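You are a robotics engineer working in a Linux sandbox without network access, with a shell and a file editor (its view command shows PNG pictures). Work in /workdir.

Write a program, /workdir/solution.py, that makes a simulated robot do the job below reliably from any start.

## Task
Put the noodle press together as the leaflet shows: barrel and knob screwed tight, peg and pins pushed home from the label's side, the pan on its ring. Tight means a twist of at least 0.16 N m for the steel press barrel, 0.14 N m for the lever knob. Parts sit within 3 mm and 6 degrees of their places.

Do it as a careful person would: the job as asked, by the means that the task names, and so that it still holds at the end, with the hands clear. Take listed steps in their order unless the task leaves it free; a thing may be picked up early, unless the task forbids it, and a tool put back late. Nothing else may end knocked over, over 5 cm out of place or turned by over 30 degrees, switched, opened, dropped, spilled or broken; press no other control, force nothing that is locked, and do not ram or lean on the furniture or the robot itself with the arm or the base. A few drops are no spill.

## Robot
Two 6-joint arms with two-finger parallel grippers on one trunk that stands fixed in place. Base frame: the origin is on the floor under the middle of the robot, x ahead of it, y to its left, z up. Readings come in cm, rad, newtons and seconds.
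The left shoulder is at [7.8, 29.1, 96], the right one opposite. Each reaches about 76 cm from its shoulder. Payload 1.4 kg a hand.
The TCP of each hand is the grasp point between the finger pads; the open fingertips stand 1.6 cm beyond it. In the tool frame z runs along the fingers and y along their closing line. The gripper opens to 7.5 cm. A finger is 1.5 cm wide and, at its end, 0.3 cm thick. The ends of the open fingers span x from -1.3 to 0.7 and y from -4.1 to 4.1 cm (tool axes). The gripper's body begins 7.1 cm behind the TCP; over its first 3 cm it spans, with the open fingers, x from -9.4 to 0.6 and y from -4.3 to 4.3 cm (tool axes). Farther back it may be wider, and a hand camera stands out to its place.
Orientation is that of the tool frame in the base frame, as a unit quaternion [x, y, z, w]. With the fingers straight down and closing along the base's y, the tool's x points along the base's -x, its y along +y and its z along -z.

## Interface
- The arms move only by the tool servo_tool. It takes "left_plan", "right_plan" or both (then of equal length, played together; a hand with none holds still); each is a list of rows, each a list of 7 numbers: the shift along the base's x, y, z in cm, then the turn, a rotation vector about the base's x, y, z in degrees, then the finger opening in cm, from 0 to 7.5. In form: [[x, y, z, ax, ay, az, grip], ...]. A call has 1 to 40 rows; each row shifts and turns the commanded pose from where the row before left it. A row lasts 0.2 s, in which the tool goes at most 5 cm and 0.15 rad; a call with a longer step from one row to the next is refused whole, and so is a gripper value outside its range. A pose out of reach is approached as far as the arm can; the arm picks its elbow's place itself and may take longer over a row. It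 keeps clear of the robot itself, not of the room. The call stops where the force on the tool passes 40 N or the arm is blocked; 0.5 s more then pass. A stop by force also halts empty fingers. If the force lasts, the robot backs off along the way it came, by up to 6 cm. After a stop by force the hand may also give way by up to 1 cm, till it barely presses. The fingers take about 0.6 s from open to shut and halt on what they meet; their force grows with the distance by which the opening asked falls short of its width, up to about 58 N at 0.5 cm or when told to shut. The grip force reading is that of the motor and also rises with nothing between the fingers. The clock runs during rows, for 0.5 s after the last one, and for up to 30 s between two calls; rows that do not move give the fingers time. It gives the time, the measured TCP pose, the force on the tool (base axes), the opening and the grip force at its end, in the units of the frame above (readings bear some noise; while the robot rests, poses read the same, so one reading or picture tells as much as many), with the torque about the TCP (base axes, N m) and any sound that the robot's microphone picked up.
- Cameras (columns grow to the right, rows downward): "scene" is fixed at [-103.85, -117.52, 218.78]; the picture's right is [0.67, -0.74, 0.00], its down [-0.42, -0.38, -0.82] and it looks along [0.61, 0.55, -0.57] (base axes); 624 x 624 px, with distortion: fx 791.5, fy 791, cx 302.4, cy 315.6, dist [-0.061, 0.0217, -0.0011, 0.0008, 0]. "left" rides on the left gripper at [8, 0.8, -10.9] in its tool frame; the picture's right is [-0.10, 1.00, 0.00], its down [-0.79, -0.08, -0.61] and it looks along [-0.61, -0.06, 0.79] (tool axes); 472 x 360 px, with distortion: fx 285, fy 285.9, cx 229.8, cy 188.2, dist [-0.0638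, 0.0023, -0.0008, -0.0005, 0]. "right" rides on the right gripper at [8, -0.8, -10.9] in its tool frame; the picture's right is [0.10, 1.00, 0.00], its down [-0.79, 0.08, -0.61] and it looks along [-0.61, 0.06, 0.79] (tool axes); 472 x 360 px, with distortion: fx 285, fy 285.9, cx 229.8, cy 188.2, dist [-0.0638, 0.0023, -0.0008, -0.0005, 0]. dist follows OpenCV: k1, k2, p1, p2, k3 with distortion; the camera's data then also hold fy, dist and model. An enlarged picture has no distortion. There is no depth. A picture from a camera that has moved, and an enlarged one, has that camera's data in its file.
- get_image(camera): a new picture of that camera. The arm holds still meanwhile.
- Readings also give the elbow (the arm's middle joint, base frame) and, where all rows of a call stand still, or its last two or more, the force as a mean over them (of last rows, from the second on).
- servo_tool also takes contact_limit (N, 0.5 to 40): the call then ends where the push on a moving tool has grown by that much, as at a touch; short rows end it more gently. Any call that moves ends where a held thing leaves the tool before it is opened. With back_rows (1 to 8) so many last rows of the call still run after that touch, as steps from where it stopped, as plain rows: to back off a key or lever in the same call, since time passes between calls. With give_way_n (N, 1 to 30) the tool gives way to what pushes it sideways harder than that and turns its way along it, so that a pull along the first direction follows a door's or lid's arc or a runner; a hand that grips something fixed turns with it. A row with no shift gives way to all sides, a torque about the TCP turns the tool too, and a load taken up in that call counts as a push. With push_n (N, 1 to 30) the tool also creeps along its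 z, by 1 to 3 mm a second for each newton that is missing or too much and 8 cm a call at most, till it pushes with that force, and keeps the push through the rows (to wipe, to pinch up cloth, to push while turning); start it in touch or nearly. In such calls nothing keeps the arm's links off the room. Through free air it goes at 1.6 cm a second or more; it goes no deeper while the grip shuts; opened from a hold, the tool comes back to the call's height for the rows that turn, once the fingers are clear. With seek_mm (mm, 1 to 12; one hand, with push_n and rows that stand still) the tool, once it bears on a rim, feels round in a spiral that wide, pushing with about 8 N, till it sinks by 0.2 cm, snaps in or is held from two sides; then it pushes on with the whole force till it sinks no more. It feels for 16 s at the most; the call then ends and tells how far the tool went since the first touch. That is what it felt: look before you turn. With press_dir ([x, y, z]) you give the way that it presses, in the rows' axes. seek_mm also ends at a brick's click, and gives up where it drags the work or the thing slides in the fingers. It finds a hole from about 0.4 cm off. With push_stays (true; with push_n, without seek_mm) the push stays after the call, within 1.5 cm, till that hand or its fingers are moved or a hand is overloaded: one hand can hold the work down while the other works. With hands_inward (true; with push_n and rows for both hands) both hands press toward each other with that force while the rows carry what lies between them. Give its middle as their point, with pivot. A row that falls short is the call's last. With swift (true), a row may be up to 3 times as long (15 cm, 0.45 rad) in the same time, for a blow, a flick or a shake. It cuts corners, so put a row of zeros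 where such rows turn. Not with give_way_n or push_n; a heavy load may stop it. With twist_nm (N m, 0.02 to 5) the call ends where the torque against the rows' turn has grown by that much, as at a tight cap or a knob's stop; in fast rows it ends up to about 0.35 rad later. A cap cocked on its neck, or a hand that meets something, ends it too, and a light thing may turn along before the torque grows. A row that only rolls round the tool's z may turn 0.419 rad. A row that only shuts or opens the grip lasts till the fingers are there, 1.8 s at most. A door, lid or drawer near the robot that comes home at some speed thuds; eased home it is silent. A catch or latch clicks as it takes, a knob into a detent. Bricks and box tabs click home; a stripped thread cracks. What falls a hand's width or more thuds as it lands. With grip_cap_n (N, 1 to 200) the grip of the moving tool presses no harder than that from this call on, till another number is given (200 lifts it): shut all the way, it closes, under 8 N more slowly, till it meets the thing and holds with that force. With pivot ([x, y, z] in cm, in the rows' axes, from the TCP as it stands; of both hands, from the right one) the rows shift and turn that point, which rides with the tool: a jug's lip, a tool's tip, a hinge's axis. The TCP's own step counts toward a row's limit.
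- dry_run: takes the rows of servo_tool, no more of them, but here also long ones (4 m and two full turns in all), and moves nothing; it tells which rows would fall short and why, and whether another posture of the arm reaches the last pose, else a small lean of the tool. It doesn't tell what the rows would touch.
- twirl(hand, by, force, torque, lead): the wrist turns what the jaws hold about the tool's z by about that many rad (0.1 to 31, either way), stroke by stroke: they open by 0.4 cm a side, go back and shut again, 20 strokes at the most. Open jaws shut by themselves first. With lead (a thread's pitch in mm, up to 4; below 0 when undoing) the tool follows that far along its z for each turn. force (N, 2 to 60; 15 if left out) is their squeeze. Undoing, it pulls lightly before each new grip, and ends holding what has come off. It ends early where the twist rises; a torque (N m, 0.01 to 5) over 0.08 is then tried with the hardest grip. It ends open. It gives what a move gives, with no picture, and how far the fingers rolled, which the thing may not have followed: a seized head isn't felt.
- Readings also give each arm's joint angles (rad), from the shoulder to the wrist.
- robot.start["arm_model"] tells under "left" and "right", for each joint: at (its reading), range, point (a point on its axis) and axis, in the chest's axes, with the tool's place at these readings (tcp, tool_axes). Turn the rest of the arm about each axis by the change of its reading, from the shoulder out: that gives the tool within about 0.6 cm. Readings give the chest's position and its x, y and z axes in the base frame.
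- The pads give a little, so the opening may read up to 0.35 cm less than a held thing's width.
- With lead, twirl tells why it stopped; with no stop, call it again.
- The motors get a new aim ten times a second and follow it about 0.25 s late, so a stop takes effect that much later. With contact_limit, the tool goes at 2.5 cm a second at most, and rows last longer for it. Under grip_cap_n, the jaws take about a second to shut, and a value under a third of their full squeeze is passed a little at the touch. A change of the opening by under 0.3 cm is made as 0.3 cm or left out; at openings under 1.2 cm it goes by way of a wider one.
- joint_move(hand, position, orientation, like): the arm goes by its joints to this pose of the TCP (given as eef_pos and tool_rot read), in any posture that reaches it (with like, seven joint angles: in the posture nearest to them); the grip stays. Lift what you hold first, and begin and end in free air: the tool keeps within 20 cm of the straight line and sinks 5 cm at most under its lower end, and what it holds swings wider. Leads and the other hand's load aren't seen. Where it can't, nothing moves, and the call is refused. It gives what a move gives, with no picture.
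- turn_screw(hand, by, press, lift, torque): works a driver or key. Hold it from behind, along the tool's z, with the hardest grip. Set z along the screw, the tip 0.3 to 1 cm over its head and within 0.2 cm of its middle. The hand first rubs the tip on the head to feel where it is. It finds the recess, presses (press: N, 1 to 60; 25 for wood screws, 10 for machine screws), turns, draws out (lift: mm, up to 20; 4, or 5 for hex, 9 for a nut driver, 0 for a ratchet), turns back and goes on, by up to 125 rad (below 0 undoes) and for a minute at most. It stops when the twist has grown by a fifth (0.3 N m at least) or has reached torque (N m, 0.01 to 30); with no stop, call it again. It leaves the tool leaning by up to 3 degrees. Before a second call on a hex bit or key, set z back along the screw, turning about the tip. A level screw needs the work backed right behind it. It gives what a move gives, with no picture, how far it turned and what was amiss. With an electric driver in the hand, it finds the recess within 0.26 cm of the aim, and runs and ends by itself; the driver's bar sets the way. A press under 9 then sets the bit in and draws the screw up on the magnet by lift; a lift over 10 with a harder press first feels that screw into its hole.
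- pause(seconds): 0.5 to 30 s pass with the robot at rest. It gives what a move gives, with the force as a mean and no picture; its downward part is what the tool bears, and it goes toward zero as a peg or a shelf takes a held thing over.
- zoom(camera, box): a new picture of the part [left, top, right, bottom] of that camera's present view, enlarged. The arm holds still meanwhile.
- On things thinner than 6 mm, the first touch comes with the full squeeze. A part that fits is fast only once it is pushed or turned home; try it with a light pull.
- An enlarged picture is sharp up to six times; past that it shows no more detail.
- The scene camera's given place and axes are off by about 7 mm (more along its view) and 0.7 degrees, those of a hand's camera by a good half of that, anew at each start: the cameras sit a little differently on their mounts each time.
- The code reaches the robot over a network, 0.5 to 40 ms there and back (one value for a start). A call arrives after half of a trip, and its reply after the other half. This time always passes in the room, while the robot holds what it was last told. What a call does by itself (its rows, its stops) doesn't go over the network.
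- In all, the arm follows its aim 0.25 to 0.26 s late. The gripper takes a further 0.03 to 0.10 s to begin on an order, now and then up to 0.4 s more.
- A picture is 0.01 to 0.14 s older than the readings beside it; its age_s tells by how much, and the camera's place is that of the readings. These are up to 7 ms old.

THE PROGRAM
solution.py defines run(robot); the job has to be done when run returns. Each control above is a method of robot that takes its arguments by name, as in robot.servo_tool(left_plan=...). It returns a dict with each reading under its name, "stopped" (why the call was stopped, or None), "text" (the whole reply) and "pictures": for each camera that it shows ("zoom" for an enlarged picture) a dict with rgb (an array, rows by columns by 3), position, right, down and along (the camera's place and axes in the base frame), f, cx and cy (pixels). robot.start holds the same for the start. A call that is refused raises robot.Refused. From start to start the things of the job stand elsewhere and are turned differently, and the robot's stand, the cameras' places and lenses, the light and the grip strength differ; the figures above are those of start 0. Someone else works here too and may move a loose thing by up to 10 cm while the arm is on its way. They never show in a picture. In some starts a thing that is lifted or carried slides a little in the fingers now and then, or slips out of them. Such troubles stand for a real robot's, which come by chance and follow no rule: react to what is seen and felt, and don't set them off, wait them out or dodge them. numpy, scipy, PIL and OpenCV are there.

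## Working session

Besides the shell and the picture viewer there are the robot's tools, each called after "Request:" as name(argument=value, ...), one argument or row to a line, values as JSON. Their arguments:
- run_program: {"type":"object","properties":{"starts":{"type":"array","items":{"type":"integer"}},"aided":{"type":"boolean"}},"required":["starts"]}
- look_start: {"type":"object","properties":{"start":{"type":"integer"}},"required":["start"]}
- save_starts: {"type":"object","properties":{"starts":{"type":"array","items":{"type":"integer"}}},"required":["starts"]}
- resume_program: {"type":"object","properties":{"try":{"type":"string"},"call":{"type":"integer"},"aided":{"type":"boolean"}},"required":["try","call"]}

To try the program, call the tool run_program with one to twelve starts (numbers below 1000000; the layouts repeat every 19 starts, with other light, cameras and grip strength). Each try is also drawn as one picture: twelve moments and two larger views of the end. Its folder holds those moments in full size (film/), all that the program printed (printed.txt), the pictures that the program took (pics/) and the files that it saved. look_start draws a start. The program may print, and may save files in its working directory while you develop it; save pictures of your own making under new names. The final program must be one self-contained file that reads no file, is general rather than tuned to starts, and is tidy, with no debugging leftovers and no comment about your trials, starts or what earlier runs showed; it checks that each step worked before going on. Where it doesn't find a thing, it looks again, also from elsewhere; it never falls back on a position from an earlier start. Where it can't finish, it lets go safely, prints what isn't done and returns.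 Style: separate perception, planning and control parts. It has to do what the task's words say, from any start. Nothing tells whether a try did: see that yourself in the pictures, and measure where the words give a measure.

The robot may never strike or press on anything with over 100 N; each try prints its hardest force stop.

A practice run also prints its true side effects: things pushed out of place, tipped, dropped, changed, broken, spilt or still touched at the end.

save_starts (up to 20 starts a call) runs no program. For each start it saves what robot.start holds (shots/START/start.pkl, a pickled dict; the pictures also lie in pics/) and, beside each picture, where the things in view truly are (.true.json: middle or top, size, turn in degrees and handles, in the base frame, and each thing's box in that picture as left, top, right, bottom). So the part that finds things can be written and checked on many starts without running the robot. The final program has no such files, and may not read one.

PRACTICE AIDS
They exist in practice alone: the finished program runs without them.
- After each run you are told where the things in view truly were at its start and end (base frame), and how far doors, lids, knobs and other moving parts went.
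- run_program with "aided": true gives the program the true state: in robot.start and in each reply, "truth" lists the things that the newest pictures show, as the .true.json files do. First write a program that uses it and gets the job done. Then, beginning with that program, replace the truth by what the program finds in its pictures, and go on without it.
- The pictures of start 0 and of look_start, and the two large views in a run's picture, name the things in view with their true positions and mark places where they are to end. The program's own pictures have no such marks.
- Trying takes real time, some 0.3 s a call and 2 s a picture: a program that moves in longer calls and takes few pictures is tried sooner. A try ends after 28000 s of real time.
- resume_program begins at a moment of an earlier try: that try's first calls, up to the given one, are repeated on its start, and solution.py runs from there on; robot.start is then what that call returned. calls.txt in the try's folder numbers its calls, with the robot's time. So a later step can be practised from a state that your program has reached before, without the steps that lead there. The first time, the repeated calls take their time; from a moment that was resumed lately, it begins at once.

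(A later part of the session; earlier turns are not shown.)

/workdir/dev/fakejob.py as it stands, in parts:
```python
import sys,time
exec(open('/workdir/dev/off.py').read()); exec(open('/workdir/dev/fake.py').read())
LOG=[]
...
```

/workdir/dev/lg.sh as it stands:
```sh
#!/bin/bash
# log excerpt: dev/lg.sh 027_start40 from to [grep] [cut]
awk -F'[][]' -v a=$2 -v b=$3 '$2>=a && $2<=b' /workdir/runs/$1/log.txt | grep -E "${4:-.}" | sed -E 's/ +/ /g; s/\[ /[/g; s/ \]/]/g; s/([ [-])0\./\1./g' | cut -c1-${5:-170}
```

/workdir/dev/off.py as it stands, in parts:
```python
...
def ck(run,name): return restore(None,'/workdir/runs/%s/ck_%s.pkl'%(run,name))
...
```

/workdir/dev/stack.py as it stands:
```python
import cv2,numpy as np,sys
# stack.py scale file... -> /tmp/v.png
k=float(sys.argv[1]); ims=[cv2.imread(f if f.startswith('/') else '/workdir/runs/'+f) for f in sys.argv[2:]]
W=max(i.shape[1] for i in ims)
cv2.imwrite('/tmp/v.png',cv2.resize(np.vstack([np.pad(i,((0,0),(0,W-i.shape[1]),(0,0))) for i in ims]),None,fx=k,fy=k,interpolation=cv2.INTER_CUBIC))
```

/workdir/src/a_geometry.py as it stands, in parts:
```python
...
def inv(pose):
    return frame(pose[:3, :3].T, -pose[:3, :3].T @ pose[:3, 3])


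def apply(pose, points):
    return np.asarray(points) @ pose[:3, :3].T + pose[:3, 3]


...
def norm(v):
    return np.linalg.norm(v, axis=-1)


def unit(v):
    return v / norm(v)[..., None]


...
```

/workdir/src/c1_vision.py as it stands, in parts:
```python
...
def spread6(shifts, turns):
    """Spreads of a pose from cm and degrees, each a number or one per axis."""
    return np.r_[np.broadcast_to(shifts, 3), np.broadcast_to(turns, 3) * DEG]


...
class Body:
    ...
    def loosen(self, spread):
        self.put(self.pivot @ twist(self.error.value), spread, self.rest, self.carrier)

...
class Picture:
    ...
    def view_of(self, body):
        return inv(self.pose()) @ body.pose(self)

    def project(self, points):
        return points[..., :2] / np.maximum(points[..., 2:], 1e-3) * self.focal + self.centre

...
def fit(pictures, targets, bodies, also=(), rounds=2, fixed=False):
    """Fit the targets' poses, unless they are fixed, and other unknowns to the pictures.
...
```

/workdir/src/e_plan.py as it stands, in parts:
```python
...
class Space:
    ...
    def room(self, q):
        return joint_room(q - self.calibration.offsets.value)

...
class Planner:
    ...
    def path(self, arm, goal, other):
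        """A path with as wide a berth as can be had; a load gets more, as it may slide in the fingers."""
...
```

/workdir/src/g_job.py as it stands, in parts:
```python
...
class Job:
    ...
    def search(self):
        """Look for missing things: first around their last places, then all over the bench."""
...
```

View /tmp/v.png

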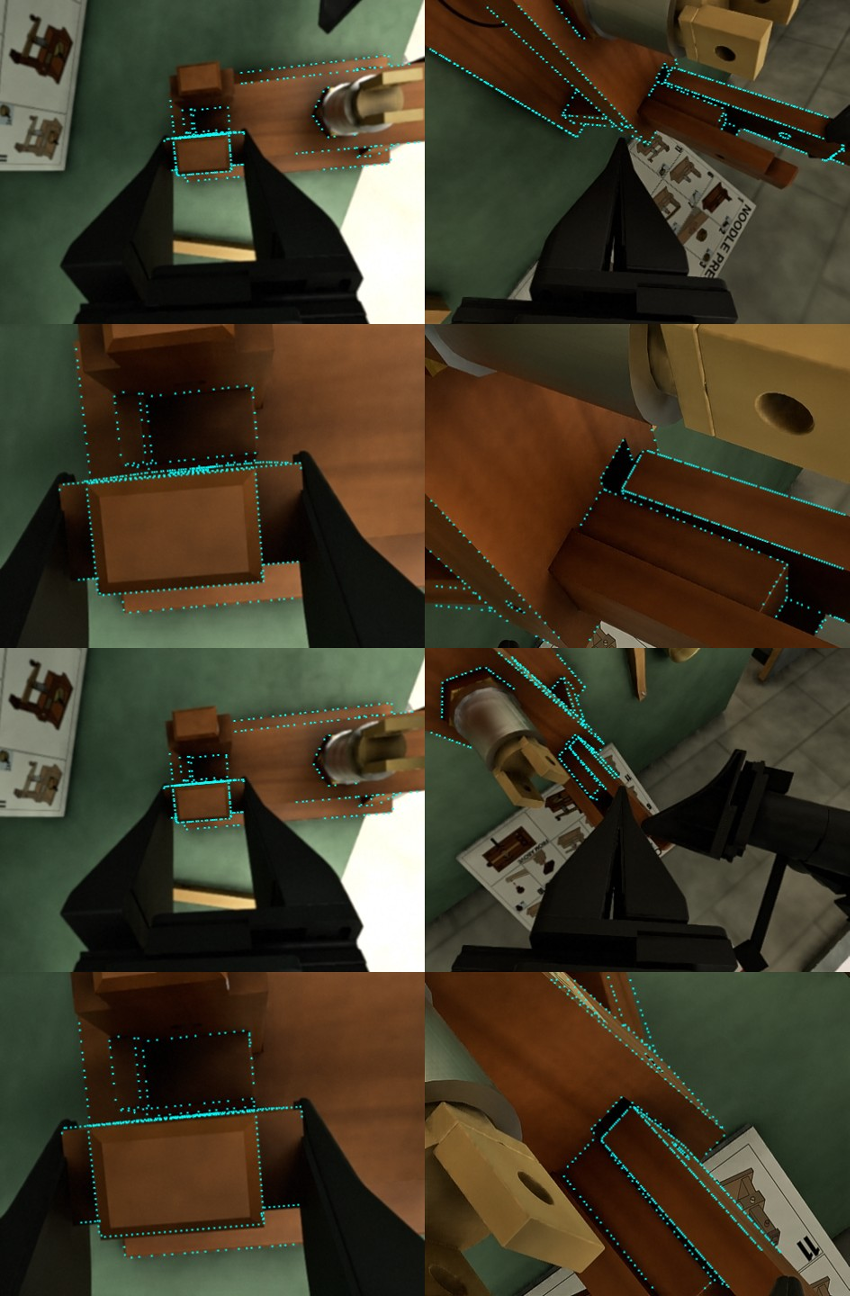

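```bash
cd /workdir && cat > dev/ups.py <<'E'
import re,glob,sys
for d in sorted(glob.glob('/workdir/runs/%s_start*'%sys.argv[1])):
    out=[];on=False
    for l in open(d+'/log.txt'):
        m=re.search(r'fetch (.*?) (left|right) \S+ (\[.*\])',l)
        if m:
            on=re.search(sys.argv[2],m[1])
            if on: out.append('\n  %s %s %s'%(m[1][:6],m[2][0],re.sub(r' +',' ',m[3])))
        if not on: continue
        w=l.split()
        if len(w)<3: continue
        if w[1]=='grip': out.append('w'+w[4])
        if w[1]=='feel': last=w[2]
        if w[1]=='stirred': out.append('s(%s>%s)'%(last,w[2]))
        if w[1]=='seen': out.append('v'+w[2])
        if w[1] in('push',): out.append('%d'%float(w[2]))
        if w[1]=='inserted': out.append('OK' if 'True True' in l else 'no')
        if w[1]=='CHECKPOINT': on=False
    print(d[-7:],' '.join(out)[:420])
E
python3 dev/ups.py 035 upright
```

```text
start57 
  first  l [ 0.64 0. -0.77] w1.55 s(0.24>0.31) no s(0.08>0.21) no 0 0 3 4 OK 
  second l [-0.5 0. -0.87] w1.53 0 0 2 4 4 OK
start58 
  first  l [-0.5 0. -0.87] w1.57 s(0.16>0.21) no s(-0.02>0.01) no s(0.11>0.18) no s(-0.07>-0.03) no s(-0.0>0.67) 0 0 4 OK 
  second l [-0.5 0. -0.87] w1.54 s(0.1>0.16) no s(0.12>0.2) no s(0.16>1.17) 0 0 4 OK
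start59 
  first  l [-0.5 0. -0.87] w1.57 s(-0.01>0.02) no s(-0.01>0.83) 0 0 4 8 11 15 OK 
  second l [ 0.5 0. -0.87] w1.51 w1.57 w1.57 
  second l [ 0.64 0. -0.77] w1.51 s(-0.01>0.66) 0 0 4 OK
start60 
  first  l [ 0.77 0. -0.64] w1.52 s(0.14>1.03) 0 2 3 7 OK 
  second l [ 0. -0.87 -0.5 ] w3.93 s(0.34>1.22) 0 0 4 OK
start61 
  first  l [ 0.5 0. -0.87] w1.56 s(0.14>0.68) 0 0 4 OK 
  second l [ 0.5 0. -0.87] w1.52 s(0.01>0.03) no s(-0.04>-0.01) no 0 0 3 4 OK
start62 
  first  l [-0.5 0. -0.87] w1.56 0 0 3 4 OK 
  second l [ 0. -0.5 -0.87] w3.92 s(0.07>0.11) no s(0.17>0.19) no s(0.01>0.04) no s(-0.06>-0.05) no s(-0.15>-0.1) no s(-0.13>-0.02) no s(-0.1>-0.1) no s(-0.07>-0.06) no s(-0.1>-0.09) no s(-0.05>0.0) no s(0.02>0.07) no s(0.02>0.04) no s(-0.15>-0.06) no 0 0 3 0 1 1 2 2 2 3 3 3 3 3 3 3 3 3 3 3 3 3 3 3 OK
start63 
  first  l [-0.5 0. -0.87] w1.56 s(0.24>0.27) no 0 0 4 4 OK 
  second l [ 0. -0.77 -0.64] w3.93 0 0 4 4 OK
start64 
  first  l [-0.5 0. -0.87] w1.55 s(0.06>0.16) no s(0.06>0.81) 0 0 4 OK 
  second l [ 0.77 0. -0.64] w1.53 0 0 4 OK
start65 
  first  l [-0.5 0. -0.87] w1.56 0 0 4 OK 
  second l [-0.5 0. -0.87] w1.53 s(-0.08>-0.05) no s(-0.11>-0.09) no 0 0 4 OK
start66 
  first  l [-0.64 0. -0.77] w1.56 0 0 3 4 OK 
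  second l [ 0. -0.87 -0.5 ] w3.94 0 0 2 6 6 OK
start67 
  first  l [-0.5 0. -0.87] w1.56 s(0.28>0.33) no 0 0 4 4 OK 
  second l [ 0. -0.77 -0.64] w3.94 s(0.22>0.84) 0 0 4 4 OK
start68 
  first  l [ 0. -0.64 -0.77] w3.93 s(0.2>0.8) 0 0 4 OK 
  second l [-0.5 0. -0.87] w1.53 s(-0.02>0.03) no 0 0 4 4 OK
```

```bash
cd /workdir && bash dev/lg.sh 035_start62 741 796 "measure|miss" 170 | grep -v set_aim; ls runs/035_start62/fit_07*; python3 dev/stack.py 0.9 035_start62/fit_0829_upright.jpg;  grep -n "def fit_held" -A32 src/c2_finder.py; grep -n "HELD_SPREAD =" src/*
```

```text
[748] measure [(0.61, 648), (0.57, 852)] stand [-.04 .01 -. . . -.] part [-.04 -.07 .06 .03 . .02] slack [.07 -.11 -.01 . -. .] guides [. . .]
[760] measure [(0.56, 1351), (0.49, 1905)] stand [.02 -.04 -. . . .] part [-. .02 .01 -.01 -. -.] slack [.06 -.18 -.1 -. . .] guides [. . .]
[760] miss [-.26 .02 -.07] [-.21 -.18 -.44] line [.27 -.01 -.96]
[772] measure [(0.52, 1439), (0.51, 1835)] stand [-.08 -.01 -.01 .01 -.02 -.] part [.04 -.01 -.05 . . .] slack [.19 -.23 -.32 -.01 -. .] guides [. . .]
[772] miss [.33 .13 .1] [-.56 -.46 -.36] line [.29 -.01 -.96]
[784] measure [(0.56, 1390), (0.47, 1825)] stand [-.52 -.16 -.18 . .01 .] part [-.13 -.05 .18 .01 -.02 .02] slack [.44 -.46 -.16 -. .01 .01] guides [. . .]
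[784] miss [.45 .15 .12] [-.08 -3.44 .1] line [.25 -.01 -.97]
[796] measure [(0.56, 1387), (0.46, 1827)] stand [-.05 -.01 -.25 . .02 -.] part [-. -.01 .01 -. -. .01] slack [.46 -.52 -.12 -. .01 .01] guides [. . .]
[796] miss [.04 .01 .01] [-.72 -2.39 .11] line [.27 -.01 -.96]
runs/035_start62/fit_0708_upright.jpg
runs/035_start62/fit_0720_upright.jpg
runs/035_start62/fit_0729_upright.jpg
runs/035_start62/fit_0736_upright.jpg
runs/035_start62/fit_0748_upright.jpg
runs/035_start62/fit_0760_upright.jpg
runs/035_start62/fit_0772_upright.jpg
runs/035_start62/fit_0784_upright.jpg
runs/035_start62/fit_0796_upright.jpg
180:def fit_held(pictures, body, bodies):
181-    """Fit a part in the fingers, which may have slid down or drooped; gives the fit's quality."""
182-    body.loosen(HELD_SPREAD)
183-    tool, held = body.carrier.tool(), body.pivot @ body.rest
184-    down = -tool[2, :3] * (1, 0, 1)
185-    droop = np.sign(np.cross(apply(held, body.shape.middle), down)[1])
186-    tries = []
187-    for slide, angle in [(0, 0)] + [(d, 0) for d in (0.8, 1.6, 2.4, 3.2)] + list(itertools.product((0, 0.8), (10, 20, 32))):
188-        body.put(np.eye(4), HELD_SPREAD, turn(Y, droop * angle * DEG) @ moved(held, slide * down), body.carrier)
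189-        quality, count = fit(pictures, [body], bodies)[body]
190-        tries.append((quality * count / (count + 15) + 0.04 * (not tries), quality, body.local()))
191-    _, quality, best = max(tries, key=lambda t: t[0])
192-    body.put(np.eye(4), HELD_SPREAD, best, body.carrier)
193-    return quality
194-
195-
196-def rough_stands(pictures):
197-    """Poses of the stand by its colour alone, which needs no calibration, and each one end for end."""
198-    return [pose @ end for _, pose in Finder(pictures, []).candidates("stand", np.eye(4), 2) for end in turns(Z, 2)]
199-
200-
201-def adjust(pictures, bodies, inflate=2.0):
202-    """Fit bodies, arms and cameras to the pictures; gives the matches, picture by picture."""
203-    adjustment = Adjustment([b.error for b in bodies] + [u for p in pictures for u in p.unknowns])
204-    matches = []
205-    for picture in pictures:
206-        match = adjustment.match(picture, bodies[0], bodies, 1.5 if matches else 1.0)
207-        if match.quality > 0.45:
208-            matches.append(match)
209-            adjustment.solve(matches, rounds=1)
210-    for widen in (3.0, 2.0):
211-        matches = [adjustment.match(p, b, bodies, widen) for p in pictures for b in bodies]
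212-        adjustment.solve([m for m in matches if m.quality > 0.45])
src/c2_finder.py:177:HELD_SPREAD = spread6((0.3, 0.06, 0.35), (0.8, 3.5, 0.8))
```

View /tmp/v.png

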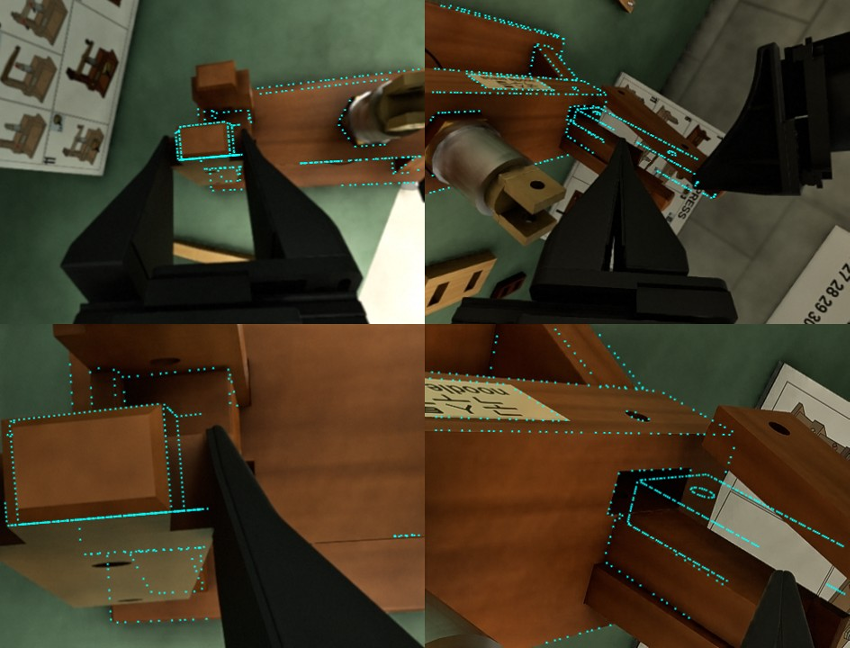

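```bash
cd /workdir && bash dev/lg.sh 035_start65 898 1030 "" 140 | grep -v "set_aim\|measure" | head -80
```

```text
[898] inspect head block .68 [.03 .1 .1] [.03 .36 -.55]
[898] CHECKPOINT head block real 1637 s
[898] relay knob left [46.5 48.5 1.64] 3.84 .0
[900] refind knob .66 91 [. -.45 -.06 .]
[905] grip knob left 3.04 [.05 -.1 -.05 -.01 .01 .01]
[910] hold knob .68 .23 [.07 -.02 -.09 .01 -.07 -.01] down [.49 -. .87]
[916] refind knob .63 98 [-.34 -.09 -.19 -.]
[916] fetch knob left 2.08 [. . -1.]
[918] refind knob .66 84 [-.24 .08 -.13 -.01]
[921] grip knob left 3.06 [.11 -.09 .18 -.01 . .]
[922] line up knob 1.24
[928] SLID knob .53 1.12 [.38 .03 -.25 .06 -.46 .01] down [.01 . 1.]
[930] hold knob .68 .15 [-.1 -. .09 -. . -.] down [-.43 -.07 .9]
[936] refind knob .0 76 [. . . .]
[936] refind knob .0 76 [. . . .]
[936] refind knob .0 76 [. . . .]
[936] TROUBLE the knob is not where it was
[937] search ['knob'] 3
[956] found [('barrel', array([38.76, 22.29, -2.78]), np.float64(1.0)), ('knob', array([31.68, 57.5 , -.03]), np.float64(1.0))]
[956] fetch knob left 2.1 [. . -1.]
[958] refind knob .44 87 [-.01 .22 -.03 .]
[958] refind knob .45 86 [.01 .24 -.02 -.15]
[958] refind knob .43 85 [.01 .27 -. -.2]
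[958] TROUBLE the knob is not where it was
[959] search ['knob'] 3
[978] found [('barrel', array([38.76, 22.29, -2.78]), np.float64(1.0)), ('knob', array([31.71, 57.43, -.01]), np.float64(1.0))]
[978] fetch knob left 2.1 [. . -1.]
[980] refind knob .49 88 [.15 .36 -.05 -.01]
[980] refind knob .51 88 [.16 .36 -.02 -.21]
[980] refind knob .14 87 [. . . .]
[983] grip knob left 3.05 [-.02 .03 -.04 . . .]
[984] line up knob 1.22
[991] hold knob .3 .31 [-.13 -.01 -.19 .01 .05 -.] down [. . 1.]
[1000] miss [-.02 . -.] [.94 -.59 -.25] line [.03 -.02 -1.]
[1001] feel -.0 0 [.13 -.07 1.]
[1002] feel .18 .02 [.14 -. .82]
[1003] feel .43 0 [.18 .02 .57]
[1004] feel .54 .1 [.12 .06 .46]
[1006] range -.0 4.1
[1007] stroke at [-.22 .36 -.44] roll .015 F [3.7 -2.4 1.7] T [.07 .05 .04] w 3.05
[1008] stroke at [-.2 .33 -.3] roll .057 F [-1. -1.7 -3.7] T [.06 .08 .05] w 3.05
[1009] stroke at [-.29 .33 -.48] roll .101 F [-3.5 -.1 -2.9] T [.03 -.04 .07] w 3.05
[1010] stroke at [-.58 .67 -.51] roll 1.424 F [-3.8 2.2 -1.5] T [-.03 .03 .04] w 3.05
[1011] stroke at [-.2 .94 -.48] roll 2.758 F [4.2 -1.4 2.6] T [.02 .01 .06] w 3.05
[1012] stroke at [.02 .86 -.54] roll 4.089 F [2.3 -3.1 2.5] T [-.01 -.07 .05] w 3.04
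[1016] caught? .65
[1019] !! ['heard: thud'] None
[1025] TROUBLE the knob has left the fingers
```

```bash
cd /workdir && ls runs/035_start65/fit_09* runs/035_start65/fit_10* | xargs -n1 basename | tr '\n' ' '; grep -n "def knob_shape" -A8 src/a_geometry.py; python3 - <<'E'
import cv2,numpy as np
d='/workdir/runs/035_start65/'
ims=[cv2.imread(d+'fit_%04d_knob.jpg'%i) for i in (900,916,918,936,958,980)]
top=np.vstack([np.hstack([cv2.resize(i[60:260,110:370],(315,242)) for i in ims[k:k+3]]) for k in (0,3)])
b=cv2.imread(d+'fit_1000_knob.jpg')
cv2.imwrite('/tmp/v.png',np.vstack([top[:,:944],b]))
E
```

```text
fit_0900_knob.jpg fit_0916_knob.jpg fit_0918_knob.jpg fit_0936_knob.jpg fit_0958_knob.jpg fit_0980_knob.jpg fit_0991_knob.jpg fit_1000_knob.jpg fit_1033_knob.jpg fit_1036_knob.jpg fit_1040_knob.jpg 265:def knob_shape():
266-    s = Shape().lathe([(0.9, 0), (0.9, 1.3)], [0])
267-    return s.lathe([(1.2, 1.4), (1.6, 1.77), (1.6, 3.0), (1.2, 3.35), (0.3, 3.5)], [1, 2])
268-
269-
270-def gripper_shape(width):
271-    """What the hand's own camera sees of the gripper, in the tool frame."""
272-    s = Shape().box(-9.4, 0.8, -5, 5, -8.5, -5.5, edges=False)
273-    levels = [(-0.9, 0.0, 0.35, 1.65), (-3.6, 0.0, 1.3, -1.0), (-9.4, 0.1, 3.2, -4.5), (-9.4, 0.1, 3.2, -6.6)]
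```

View /tmp/v.png

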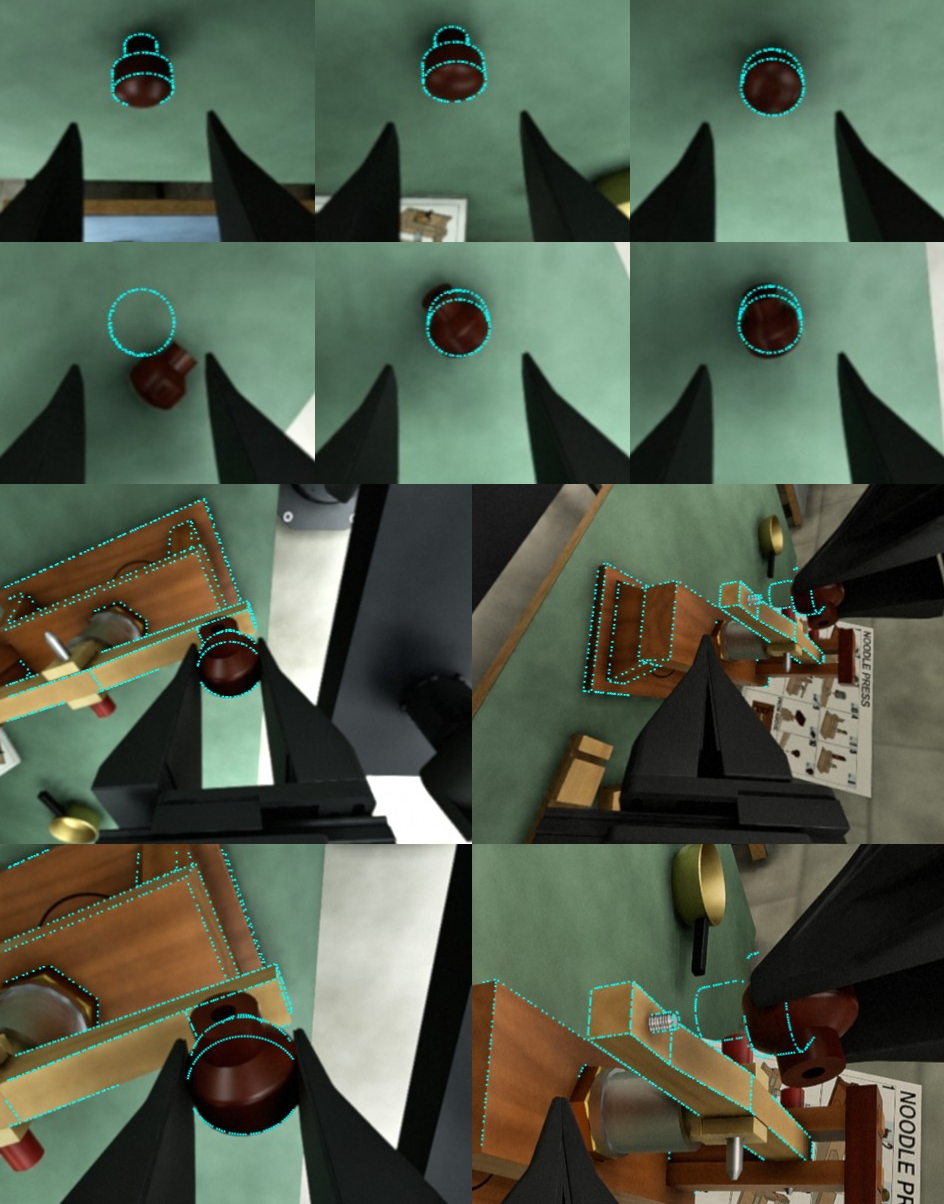

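```bash
cd /workdir && sed -n 47,178p src/c2_finder.py; ls runs/035_start65/pics | sed -n '1,3p;$p'; sed -n '925,938p' runs/035_start65/calls.txt | cut -c1-100
```

```text
def stand_on_bench(body, pose, spread):
    pivot = shift(*apply(pose, body.shape.middle)[:2], BENCH)
    body.put(pivot, spread, inv(pivot) @ pose)


def colour_agreement(picture, body, others):
    """The shares of a body's visible silhouette that have its paint and the bench's, and its pixels."""
    mask = picture.silhouette(body.shape, picture.view_of(body))
    if mask.any():
        eye = picture.pose()[:3, 3]
        mask &= picture.open_view([b for b in others if b is not body and
                                   norm(b.middle() - eye) - b.shape.radius < norm(body.middle() - eye)], 0)
    paints, count = picture.paints(), mask.sum()
    own = sum(paints[p][mask].sum() for p in set(PAINTS.get(body.kind, ["yellow"])))
    bare = np.maximum(paints["green"][mask] - 2.0 * paints["steel"][mask], 0).sum()
    return own / 255 / max(count, 1), bare / 255 / max(count, 1), count


class Finder:
    """Searches a set of pictures for things that the known bodies do not account for."""

    def __init__(self, pictures, known, allowed=True):
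        self.pictures, self.known, self.allowed = pictures, list(known), allowed
        self.open = [p.open_view(known) for p in pictures]
        for picture, mask in zip(pictures, self.open):
            v, u = np.indices(mask.shape)
            rays = np.dstack([(np.dstack([u, v]) - picture.centre) / picture.focal, np.ones(mask.shape)])
            mask &= rays @ picture.pose()[2, :3] < -0.3 * norm(rays)

    def accept(self, body):
        self.known.append(body)
        for picture, mask in zip(self.pictures, self.open):
            mask &= ~picture.silhouette(body.shape, picture.view_of(body), 2)

    def votes(self, paints, heights):
        """For cells at some heights over the bench: the share of views with each paint, and their number."""
        sums = np.zeros((len(heights), *CELLS, 4), np.float32)
        for picture, mask in zip(self.pictures, self.open):
            layers = np.dstack([picture.paints()[p] for p in (paints * 3)[:3]] + [np.full(mask.shape, 255, np.uint8)])
            layers *= mask[..., None]
            camera = picture.intrinsics() @ inv(picture.pose())[:3]
            for total, height in zip(sums, heights):
                cells = np.array([[0, CELL, CORNER[0]], [CELL, 0, CORNER[1]], [0, 0, BENCH + height], [0, 0, 1]])
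                total += cv2.warpPerspective(layers, camera @ cells, tuple(int(n) for n in CELLS[::-1]),
                                             flags=cv2.INTER_LINEAR | cv2.WARP_INVERSE_MAP)
        views = sums[..., 3] / 255
        return {p: sums[..., i] / 255 / (views + 0.3) for i, p in enumerate(paints)}, views

    def bench(self):
        """The cells of the bench's top."""
        shares, views = self.votes(["green"], [0.0])
        green = ((shares["green"][0] > 0.45) & (views[0] > 0.9)).astype(np.uint8)
        _, labels, stats, _ = cv2.connectedComponentsWithStats(cv2.morphologyEx(green, cv2.MORPH_OPEN, np.ones((5, 5))))
        large = 1 + np.flatnonzero(stats[1:, cv2.CC_STAT_AREA] > 0.15 * stats[1:, cv2.CC_STAT_AREA].max(initial=0))
        cells = cv2.findNonZero(np.isin(labels, large).astype(np.uint8))
        return green > 0 if cells is None else cv2.fillConvexPoly(green * 0, cv2.convexHull(cells), 1) > 0

    def candidates(self, kind, rest, count):
        """The poses, of a thing that lies in a given way, which the colours speak for most."""
        shape, random = SHAPES[kind], np.random.default_rng(0)
        rest = shift(*-apply(rest, shape.middle)[:2], 0) @ rest
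        corners = apply(rest, np.vstack(shape.hulls))
        low, high = corners.min(0) - (2, 2, 0), corners.max(0) + (2, 2, 0)
        large = kind in ("stand", "leaflet")
        high[2], samples = (1.0, 200) if large else (high[2], 70)
        step = 0.5 if high[2] - low[2] < 3 else 1.0
        heights = np.arange(low[2] + step / 2 + 0.1, high[2], step)
        points = random.uniform(low, high, (8000, 3))
        level = random.integers(len(heights), size=len(points))
        points[:, 2] = heights[level]
        local = apply(inv(rest), points)
        depths = np.array([(local @ p[:, :3].T + p[:, 3]).max(-1) for p in shape.planes])
        paints = list(dict.fromkeys(PAINTS.get(kind, ["yellow"])))
        shares, _ = self.votes(paints + ["green"], heights)
        groups = [(np.flatnonzero((depths[i::len(paints)] < -0.08).any(0))[:samples],
                   1.5 * shares[p] if p == "steel" else shares[p] - 1.2 * shares["green"], 1 / (1 + i))
                  for i, p in enumerate(paints)]
        shell = np.flatnonzero(np.abs(depths.min(0) - 1.3) < 0.6)[:samples]
        groups.append((shell, 0.5 * shares["green"] - shares[paints[0]], 0.4 + 0.4 * len(paints)))
        cells = np.argwhere((cv2.dilate(groups[0][1].max(0), np.ones((13, 13) if kind == "pin" else (5, 5))) > 0.3) & self.allowed)
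        cells = cells[(cells % (2 if large else 1) == 0).all(1)]
        period = PERIODS.get(kind, 360) if abs(rest[2, 2]) > 0.9 else 360
        yaws = np.linspace(0, period * DEG, int(period * DEG * min(shape.radius, 12) / 0.7) + 1, endpoint=False)
        if kind == "leaflet":
            yaws = yaws[np.sin(yaws) < -0.8]
        scores = np.zeros((len(yaws), len(cells)), np.float32)
        for chosen, field, weight in groups:
            field = np.pad(field, ((0, 0), (60, 60), (60, 60)))
            starts, strides = (cells + 60) @ (field.shape[2], 1), np.array([field.shape[2], 1])
            for score, yaw in zip(scores, yaws):
                offsets = np.round(apply(turn(Z, yaw), points[chosen])[:, :2] / CELL).astype(int) @ strides
                score += weight * field.ravel()[starts + (offsets + level[chosen] * field[0].size)[:, None]].mean(0)
        found = []
        least = max(0.05, 0.6 * scores.max(initial=0) - 0.05)
        while len(found) < count and scores.max(initial=0) > least:
            k, i = np.unravel_index(scores.argmax(), scores.shape)
            found.append((float(scores[k, i]), on_bench(*(CORNER + CELL * cells[i]), yaws[k]) @ rest))
            alike = np.abs(wrap(yaws - yaws[k], period * DEG)) < 0.6
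            scores[np.ix_(alike, norm(cells - cells[i]) * CELL < 1.5 + shape.radius / 4)] = 0
        return found

    def best_pictures(self, body, count):
        sizes = [(p.silhouette(body.shape, p.view_of(body)) & mask).sum() for p, mask in zip(self.pictures, self.open)]
        return [self.pictures[i] for i in np.argsort(sizes)[::-1][:count] if sizes[i] > 60]

    def find(self, kind, rests, count=4, lean=0.1):
        """The best-fitting body of a kind, or None, and how well it fits."""
        candidates = [(colour + 0.6 * (rest is rests[0]), pose) for rest in rests
                      for colour, pose in self.candidates(kind, rest, count if rest is rests[0] else 2)]
        if kind in ("pin", "peg"):
            candidates += [(1.2, b.pose() @ groove) for b in self.known if b.kind == "rest" for groove in GROOVES]
        if kind == "die":
            candidates = [(colour, pose @ turn(Z, a * DEG)) for colour, pose in candidates for a in (0, 20, 40)]
        if kind == "stand":
            candidates = [(colour, pose @ end) for colour, pose in candidates for end in turns(Z, 2)]
        best, best_score = None, 0.0
        for colour, pose in candidates:
            body = Body(kind, np.eye(4), np.ones(6))
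            angle = 10 if kind == "die" else np.clip(40 / body.shape.radius, 3, 8)
            stand_on_bench(body, pose, on_top(0.5 + body.shape.radius / 25, angle, lean))
            pictures = self.best_pictures(body, 5)
            quality, edges = fit(pictures, [body], self.known)[body]
            shares = np.array([colour_agreement(p, body, self.known) for p in pictures]).reshape(-1, 3)
            paint, green = shares[:, 2] @ shares[:, :2] / max(shares[:, 2].sum(), 1)
            score = quality + 0.4 * (paint - green) + 0.2 * colour
            if quality > 0.4 and edges > 30 and paint > 0.3 and score > best_score:
                best, best_score = body, score
        return best, best_score


HELD_SPREAD = spread6((0.3, 0.06, 0.35), (0.8, 3.5, 0.8))

000_left.json
000_left.png
000_right.json
999_left.png
925 1463.0 s get_image
926 1463.0 s get_image
927 1463.1 s zoom
928 1463.1 s zoom
929 1470.3 s servo_tool
930 1470.3 s get_image
931 1472.0 s servo_tool
932 1473.2 s servo_tool
933 1474.1 s servo_tool
934 1475.1 s servo_tool
935 1477.0 s servo_tool
936 1477.0 s get_image
937 1478.2 s servo_tool
938 1480.7 s servo_tool
```

```bash
cd /workdir && ls runs/035_start65/pics | grep -E "^9(2[5-9]|3[0-6]).*png"; python3 - <<'E'
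import cv2,numpy as np,glob
d='/workdir/runs/035_start65/pics/'
ims=[cv2.resize(cv2.imread(glob.glob(d+'%d_*.png'%i)[0]),(472,360)) for i in (927,928)]
cv2.imwrite('/tmp/v.png',np.hstack(ims))
E
```

```text
929_left.png
930_right.png
931_zoom.png
932_zoom.png
935_left.png
936_right.pngTraceback (most recent call last):
  File "<stdin>", line 3, in <module>
IndexError: list index out of range
```

View /tmp/v.png

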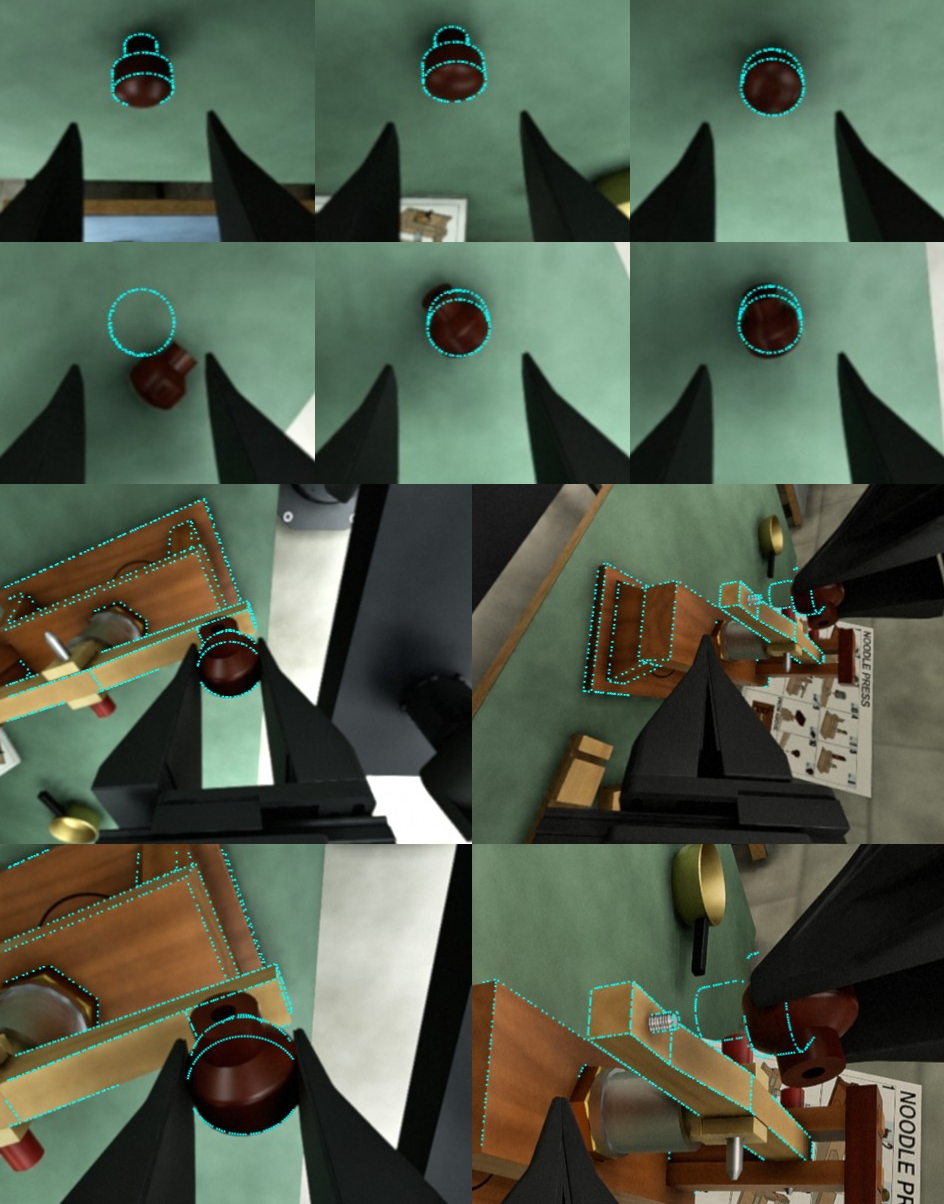

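```bash
cd /workdir && cat > dev/pics.py <<'E'
"""python3 dev/pics.py RUN call... -> /tmp/v.png"""
import sys,glob,os,cv2,numpy as np
d='/workdir/runs/'+sys.argv[1]
calls=[int(l.split()[0]) for l in open(d+'/calls.txt') if l.split()[-1] in('get_image','zoom')]
fs=sorted((f for f in glob.glob(d+'/pics/*.png') if int(os.path.basename(f).split('_')[0])>0),key=lambda f:int(os.path.basename(f).split('_')[0]))
assert len(fs)==len(calls),(len(fs),len(calls))
m=dict(zip(calls,fs)); ims=[cv2.resize(cv2.imread(m[int(c)]),(472,360)) for c in sys.argv[2:]]
n=2 if len(ims) in(2,4) else min(len(ims),3); ims+=[0*ims[0]]*(-len(ims)%n)
cv2.imwrite('/tmp/v.png',np.vstack([np.hstack(ims[i:i+n]) for i in range(0,len(ims),n)]))
E
python3 dev/pics.py 035_start65 927 928 930
```

```text
(no output)
```

View /tmp/v.png

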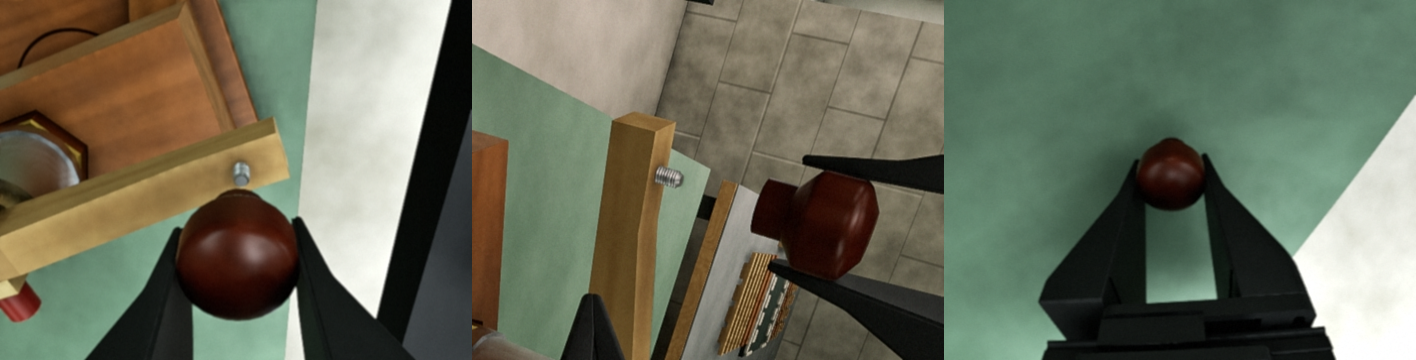

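```bash
cd /workdir && grep -n "^class Shape" -A105 src/a_geometry.py | cut -d- -f2- ; grep -n "^def outline" -A42 src/c1_vision.py | cut -d- -f2-
```

```text
93:class Shape:
    """A thing as the edges that a camera can see and the convex solids that it fills."""

    STEP = 0.08

    def __init__(self):
        self.points, self.tangents = np.zeros((0, 3)), np.zeros((0, 3))
        self.cones, self.hulls, self.planes = [], [], []
        self.skin = np.zeros((0, 3))
        self.middle, self.radius = np.zeros(3), 0.0

    def _sample(self, a, b):
        length = norm(b - a)
        n = max(1, int(length / self.STEP) - 1)
        return a + np.outer((np.arange(n) + 1) / (n + 1), b - a), np.tile((b - a) / length, (n, 1))

    def _add(self, points, tangents):
        self.points = np.vstack([self.points, points])
        self.tangents = np.vstack([self.tangents, tangents])
        return self

    def line(self, *corners):
        for a, b in zip(corners, corners[1:]):
            self._add(*self._sample(np.array(a, float), np.array(b, float)))
        return self

    def loop(self, corners):
        return self.line(*corners, corners[0])

    def ring(self, centre, radius, axis=2):
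        a = np.linspace(0, 2 * np.pi, int(2 * np.pi * radius / self.STEP), endpoint=False)[:, None]
        u, v = np.eye(3)[(axis + 1) % 3], np.eye(3)[(axis + 2) % 3]
        return self._add(centre + radius * (np.cos(a) * u + np.sin(a) * v), np.cos(a) * v - np.sin(a) * u)

    def solid(self, corners):
        corners = np.array(corners, float)
        hull = ConvexHull(corners)
        self.hulls.append(corners[hull.vertices])
        self.planes.append(np.unique(np.round(hull.equations, 4), axis=0))
        skin = [self.skin, self.hulls[-1]]
        for a, b in corners[hull.simplices[:, :2]]:
            skin.append(np.linspace(a, b, 2 + int(norm(b - a) / 1.2)))
        skin = np.vstack(skin)
        self.skin = skin[np.sort(np.unique(np.floor(skin / 0.9 + 0.5), axis=0, return_index=True)[1])]
        every = np.vstack(self.hulls)
        self.middle = (every.min(0) + every.max(0)) / 2
        self.radius = norm(every - self.middle).max()
        return self

    def prism(self, outline, low, high, axis=2, solid=True, edges=True):
        a, b = (np.insert(np.array(outline, float), axis, h, 1) for h in (low, high))
        if edges:
            self.loop(a).loop(b)
            for pair in zip(a, b):
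                self.line(*pair)
        return self.solid(np.vstack([a, b])) if solid else self

    def box(self, x0, x1, y0, y1, z0, z1, **options):
        return self.prism(oblong(x0, x1, y0, y1), z0, z1, **options)

    def lathe(self, profile, rings, axis=2, at=(0, 0, 0)):
        """A round solid from (radius, height) pairs; rings names the pairs that show as edges."""
        at, e = np.array(at, float), np.eye(3)
        a = np.arange(12)[:, None] * np.pi / 6
        circle = np.cos(a) * e[(axis + 1) % 3] + np.sin(a) * e[(axis + 2) % 3]
        self.cones += [(at, e[axis], *p, *q) for p, q in zip(profile, profile[1:])]
        for i in rings:
            self.ring(at + e[axis] * profile[i][1], profile[i][0], axis)
        return self.solid(np.vstack([at + e[axis] * h + r * circle for r, h in profile]))

    def edges(self, eye):
        """Points and tangents of the sharp edges and of the outlines as seen from the eye."""
        found = [(self.points, self.tangents)]
        for at, axis, r0, h0, r1, h1 in self.cones:
            height = (eye - at) @ axis
            out = eye - at - height * axis
            c = (r0 + (r1 - r0) / (h1 - h0) * (height - h0)) / max(norm(out), 1e-6)
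            if abs(c) < 0.98:
                out = out / norm(out)
                side = np.sqrt(1 - c * c) * np.cross(axis, out)
                for u in (c * out + side, c * out - side):
                    found.append(self._sample(at + axis * h0 + r0 * u, at + axis * h1 + r1 * u))
        return np.vstack([f[0] for f in found]), np.vstack([f[1] for f in found])

    def hides(self, eye, points, grow):
        """Which points lie behind the solids (grown by a margin) as seen from the eye."""
        hidden = np.zeros(len(points), bool)
        for planes in self.planes:
            a = points @ planes[:, :3].T + planes[:, 3] - grow
            b = eye @ planes[:, :3].T + planes[:, 3] - grow
            t = a / np.where(a == b, 1e-9, a - b)
            enters, leaves = np.where(a > 0, t, 0).max(1), np.where(b > 0, t, 1).min(1)
            hidden |= ~((a > 0) & (b > 0)).any(1) & (enters < leaves)
        return hidden

    def distance(self, points):
        """Signed distance to the solids; off a corner it comes out somewhat short."""
        return np.min([(points @ p[:, :3].T + p[:, 3]).max(-1) for p in self.planes], axis=0)


def oblong(x0, x1, y0, y1):
    return [(x0, y0), (x1, y0), (x1, y1), (x0, y1)]


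def hexagon(across, x=0.0):
    a = np.arange(6) * np.pi / 3
242:def outline(picture, shape, view, others, most=350):
    """Evenly spread edge points of a shape that are in view: model points and image normals."""
    eye = inv(view)[:3, 3]
    points, tangents = shape.edges(eye)
    seen = apply(view, points)
    pixels = picture.project(seen)
    along = picture.project(seen + Shape.STEP * tangents @ view[:3, :3].T) - pixels
    share = norm(along) / 3 * ((seen[:, 2] > 2) & (pixels > 5).all(1) & (pixels < picture.size - 6).all(1))
    share *= min(1.0, 2 * most / max(np.minimum(share, 1).sum(), 1))
    keep = np.flatnonzero(np.arange(len(points)) * 0.6180339887 % 1 < share)
    keep = keep[~shape.hides(eye, points[keep], -0.03)]
    keep = keep[~picture.blocked(seen[keep], others)]
    return points[keep], along[keep][:, ::-1] * (1, -1) / norm(along[keep])[:, None]


def edge_gradients(picture, view, points, normals):
    """Places of points along their normals, and how a twist of the body changes them."""
    seen = apply(view, points)
    pull = normals * picture.focal / seen[:, 2:]
    pull = np.c_[pull, -(pull * seen[:, :2]).sum(1) / seen[:, 2]] @ view[:3, :3]
    return (picture.project(seen) * normals).sum(1), np.c_[pull, np.cross(points, pull)]


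def search_edges(strength, effect):
    """Cross-entropy search for the standard-normal error that lays most points on edges."""
    _, sizes, axes = np.linalg.svd(effect, full_matrices=False)
    sizes = sizes / np.sqrt(len(effect))
    axes = axes[sizes > 0.6]
    if not len(axes):
        return np.zeros(effect.shape[1])
    effect = (effect @ axes.T).astype(np.float32)
    reach, rows = strength.shape[1] // 2, np.arange(len(effect))[:, None]
    random = np.random.default_rng(0)
    tries, scale = random.normal(size=(3000, len(axes))) * 1.3, np.full(len(axes), 0.6)
    for blur in np.geomspace(max(sizes[0] / 6, 1.0), 0.8, 5):
        field = np.zeros_like(strength, np.float32)
        for k in range(-int(2.5 * blur), int(2.5 * blur) + 1):
            np.maximum(field, np.roll(strength, k, 1) * np.exp(-0.5 * (k / blur) ** 2), out=field)
        field[:, [0, -1]] = field.mean()
        places = np.clip((effect @ tries.T.astype(np.float32) + reach + 0.5).astype(int), 0, 2 * reach)
        score = field[rows, places].mean(0) - 0.004 * (tries ** 2).sum(1)
        best = tries[np.argsort(-score)[:25]]
        scale = np.minimum(0.75 * scale, 1.5 * blur / sizes[:len(axes)])
```

```bash
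cd /workdir && cat dev/off.py | head -30; cat > /tmp/k1.py <<'E'
exec(open('/workdir/dev/off.py').read())
ims=[]
for s in (57,58,59,60,61,64,67,68):
    job=ck('035_start%d'%s,'knob'); b=job.room.seated['knob']
    b.loosen(spread6(.3,1)); 
    for p in job.sights:
        if p.focal[0]<400: continue
        eye=inv(p.view_of(b))[:3,3]-(0,0,2); el=np.degrees(np.arcsin(eye[2]/norm(eye)))
        print(s,p.camera,round(el),round(norm(eye)))
        if el<32:
            b.loosen(spread6(.2,.5)); fit([p],[b],job.room.bodies)
            u=unit(np.cross(Z,eye)); r,h=np.meshgrid(np.linspace(-2,2,321),np.linspace(4,-.5,361))
            P=r[...,None]*u+h[...,None]*Z; px=p.project(apply(p.view_of(b),P.reshape(-1,3))).reshape(361,321,2).astype(np.float32)
            im=cv2.remap(p.rgb,px,None,cv2.INTER_CUBIC); im=(255*(im/255)**.55).astype(np.uint8)
            for k in range(9): im[::4,k*40]=(0,255,255); im[k*40,::4]=(0,255,255)
            cv2.putText(im,'%d el%d'%(s,el),(3,15),0,.5,(255,255,0)); ims.append((el,im))
ims=[i for _,i in sorted(ims,key=lambda t:t[0])][:4]
cv2.imwrite('/tmp/v.png',np.hstack(ims)[...,::-1])
E
python3 /tmp/k1.py | tr '\n' ';'
```

```text
"""offline: exec the sources + hooks; ck(path) restores a checkpoint"""
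import glob as _g
for _f in sorted(_g.glob('/workdir/src/*.py')): exec(compile(open(_f).read(),_f,'exec'))
exec(open('/workdir/dev/hooks.py').read()); DEV['log']='/dev/stdout'; Rig.play=_play; fit=_fit
def ck(run,name): return restore(None,'/workdir/runs/%s/ck_%s.pkl'%(run,name))
def plan_map(job,extra=(),k=7):
    """top view: x up, y left"""
    im=np.full((90*k,150*k,3),255,np.uint8); P=lambda p:np.round(np.c_[(90-p[:,1])*k,(100-p[:,0])*k]).astype(np.int32)
    for p in P(job.room.off_bench): cv2.circle(im,tuple(p),1,(150,150,150),-1)
    for b in job.room.bodies:
        for h in b.shape.hulls: cv2.polylines(im,[cv2.convexHull(P(apply(b.pose(),h)))],True,(0,0,200) if b.kind in FIXTURES else (0,0,0))
    for pl in extra: cv2.polylines(im,[P(apply(on_bench(*pl),at_height(oblong(-15,15,-7.5,7.5),0)))],True,(0,160,0))
    return im
def moves(run):
    out=[]
    with open('/workdir/runs/%s/moves.pkl'%run,'rb') as f:
        while True:
            try: out.append(pickle.load(f))
            except EOFError: return out
57 left 62 17;57 right 16 20;58 left 68 17;58 right 15 19;59 left 65 18;59 right 14 20;60 left 63 18;60 right 14 21;61 left 68 18;61 right 16 21;64 left 65 17;64 right 15 19;67 right 15 32;67 left 66 17;67 right 20 17;68 left 66 17;68 right 12 18;
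```

View /tmp/v.png

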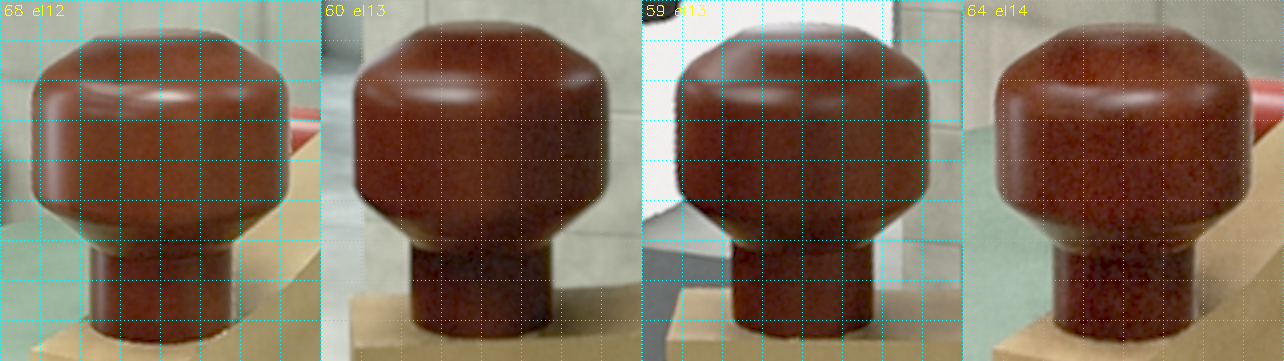

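```bash
cd /workdir && for s in 57 58 59 60 61 64 67 68; do echo $s; grep -E "set on 0.0|inspect pan" runs/035_start$s/log.txt | cut -c1-110; done; ls runs/035_start67/fit_12*pan*; python3 dev/stack.py 1 035_start67/fit_1209_pan.jpg
```

```text
57
[1567] set on 0.0 [-0.01  0.11 -0.  ]
[1575] inspect pan 0.65 [ 0.08  0.1  -0.06] [-0.01  0.08 -0.62]
58
[1449] set on 0.0 [-0.03  0.18  0.02]
[1457] inspect pan 0.65 [ 0.19  0.11 -0.03] [-0.02  0.08 -0.36]
[1461] inspect pan 0.65 [0.09 0.12 0.04] [ 0.43 -0.06 -0.33]
59
[1379] set on 0.0 [ 0.54 -0.47 -0.17]
[1387] inspect pan 0.57 [ 0.78 -0.79  0.09] [ 0.15 -0.12 -0.76]
[1390] inspect pan 0.51 [ 0.57 -0.74  0.01] [-0.16 -0.31 -1.13]
[1399] inspect pan 0.64 [ 0.49 -0.96 -0.04] [-0.33 -0.27 -0.83]
[1403] inspect pan 0.64 [ 0.48 -0.95  0.05] [ 0.13 -0.21 -0.82]
[1409] set on 0.0 [-0.04  0.03  0.08]
[1417] inspect pan 0.61 [0.11 0.01 0.07] [ 0.11 -0.01  0.49]
60
[1693] set on 0.0 [-0.06 -0.02 -0.  ]
[1701] inspect pan 0.66 [ 0.23 -0.11 -0.06] [-0.03  0.09  0.4 ]
[1704] inspect pan 0.65 [-0.04 -0.13  0.05] [ 0.37 -0.24  0.28]
61
[1212] set on 0.0 [-0.06  0.2  -0.17]
[1220] inspect pan 0.52 [-0.06  0.02 -0.  ] [-0.09  0.07 -1.27]
64
[1119] set on 0.0 [-0.11  0.17  0.03]
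[1128] inspect pan 0.67 [0.09 0.08 0.05] [ 0.15 -0.07 -0.12]
67
[1201] set on 0.0 [-0.09  0.17 -0.04]
[1209] inspect pan 0.41 [ 0.07  0.14 -0.05] [-0.01  0.07 -0.82]
68
[1159] set on 0.0 [-0.06  0.01 -0.02]
[1167] inspect pan 0.65 [-0.06 -0.03  0.03] [ 0.23 -0.08 -0.36]
runs/035_start67/fit_1209_pan.jpg
```

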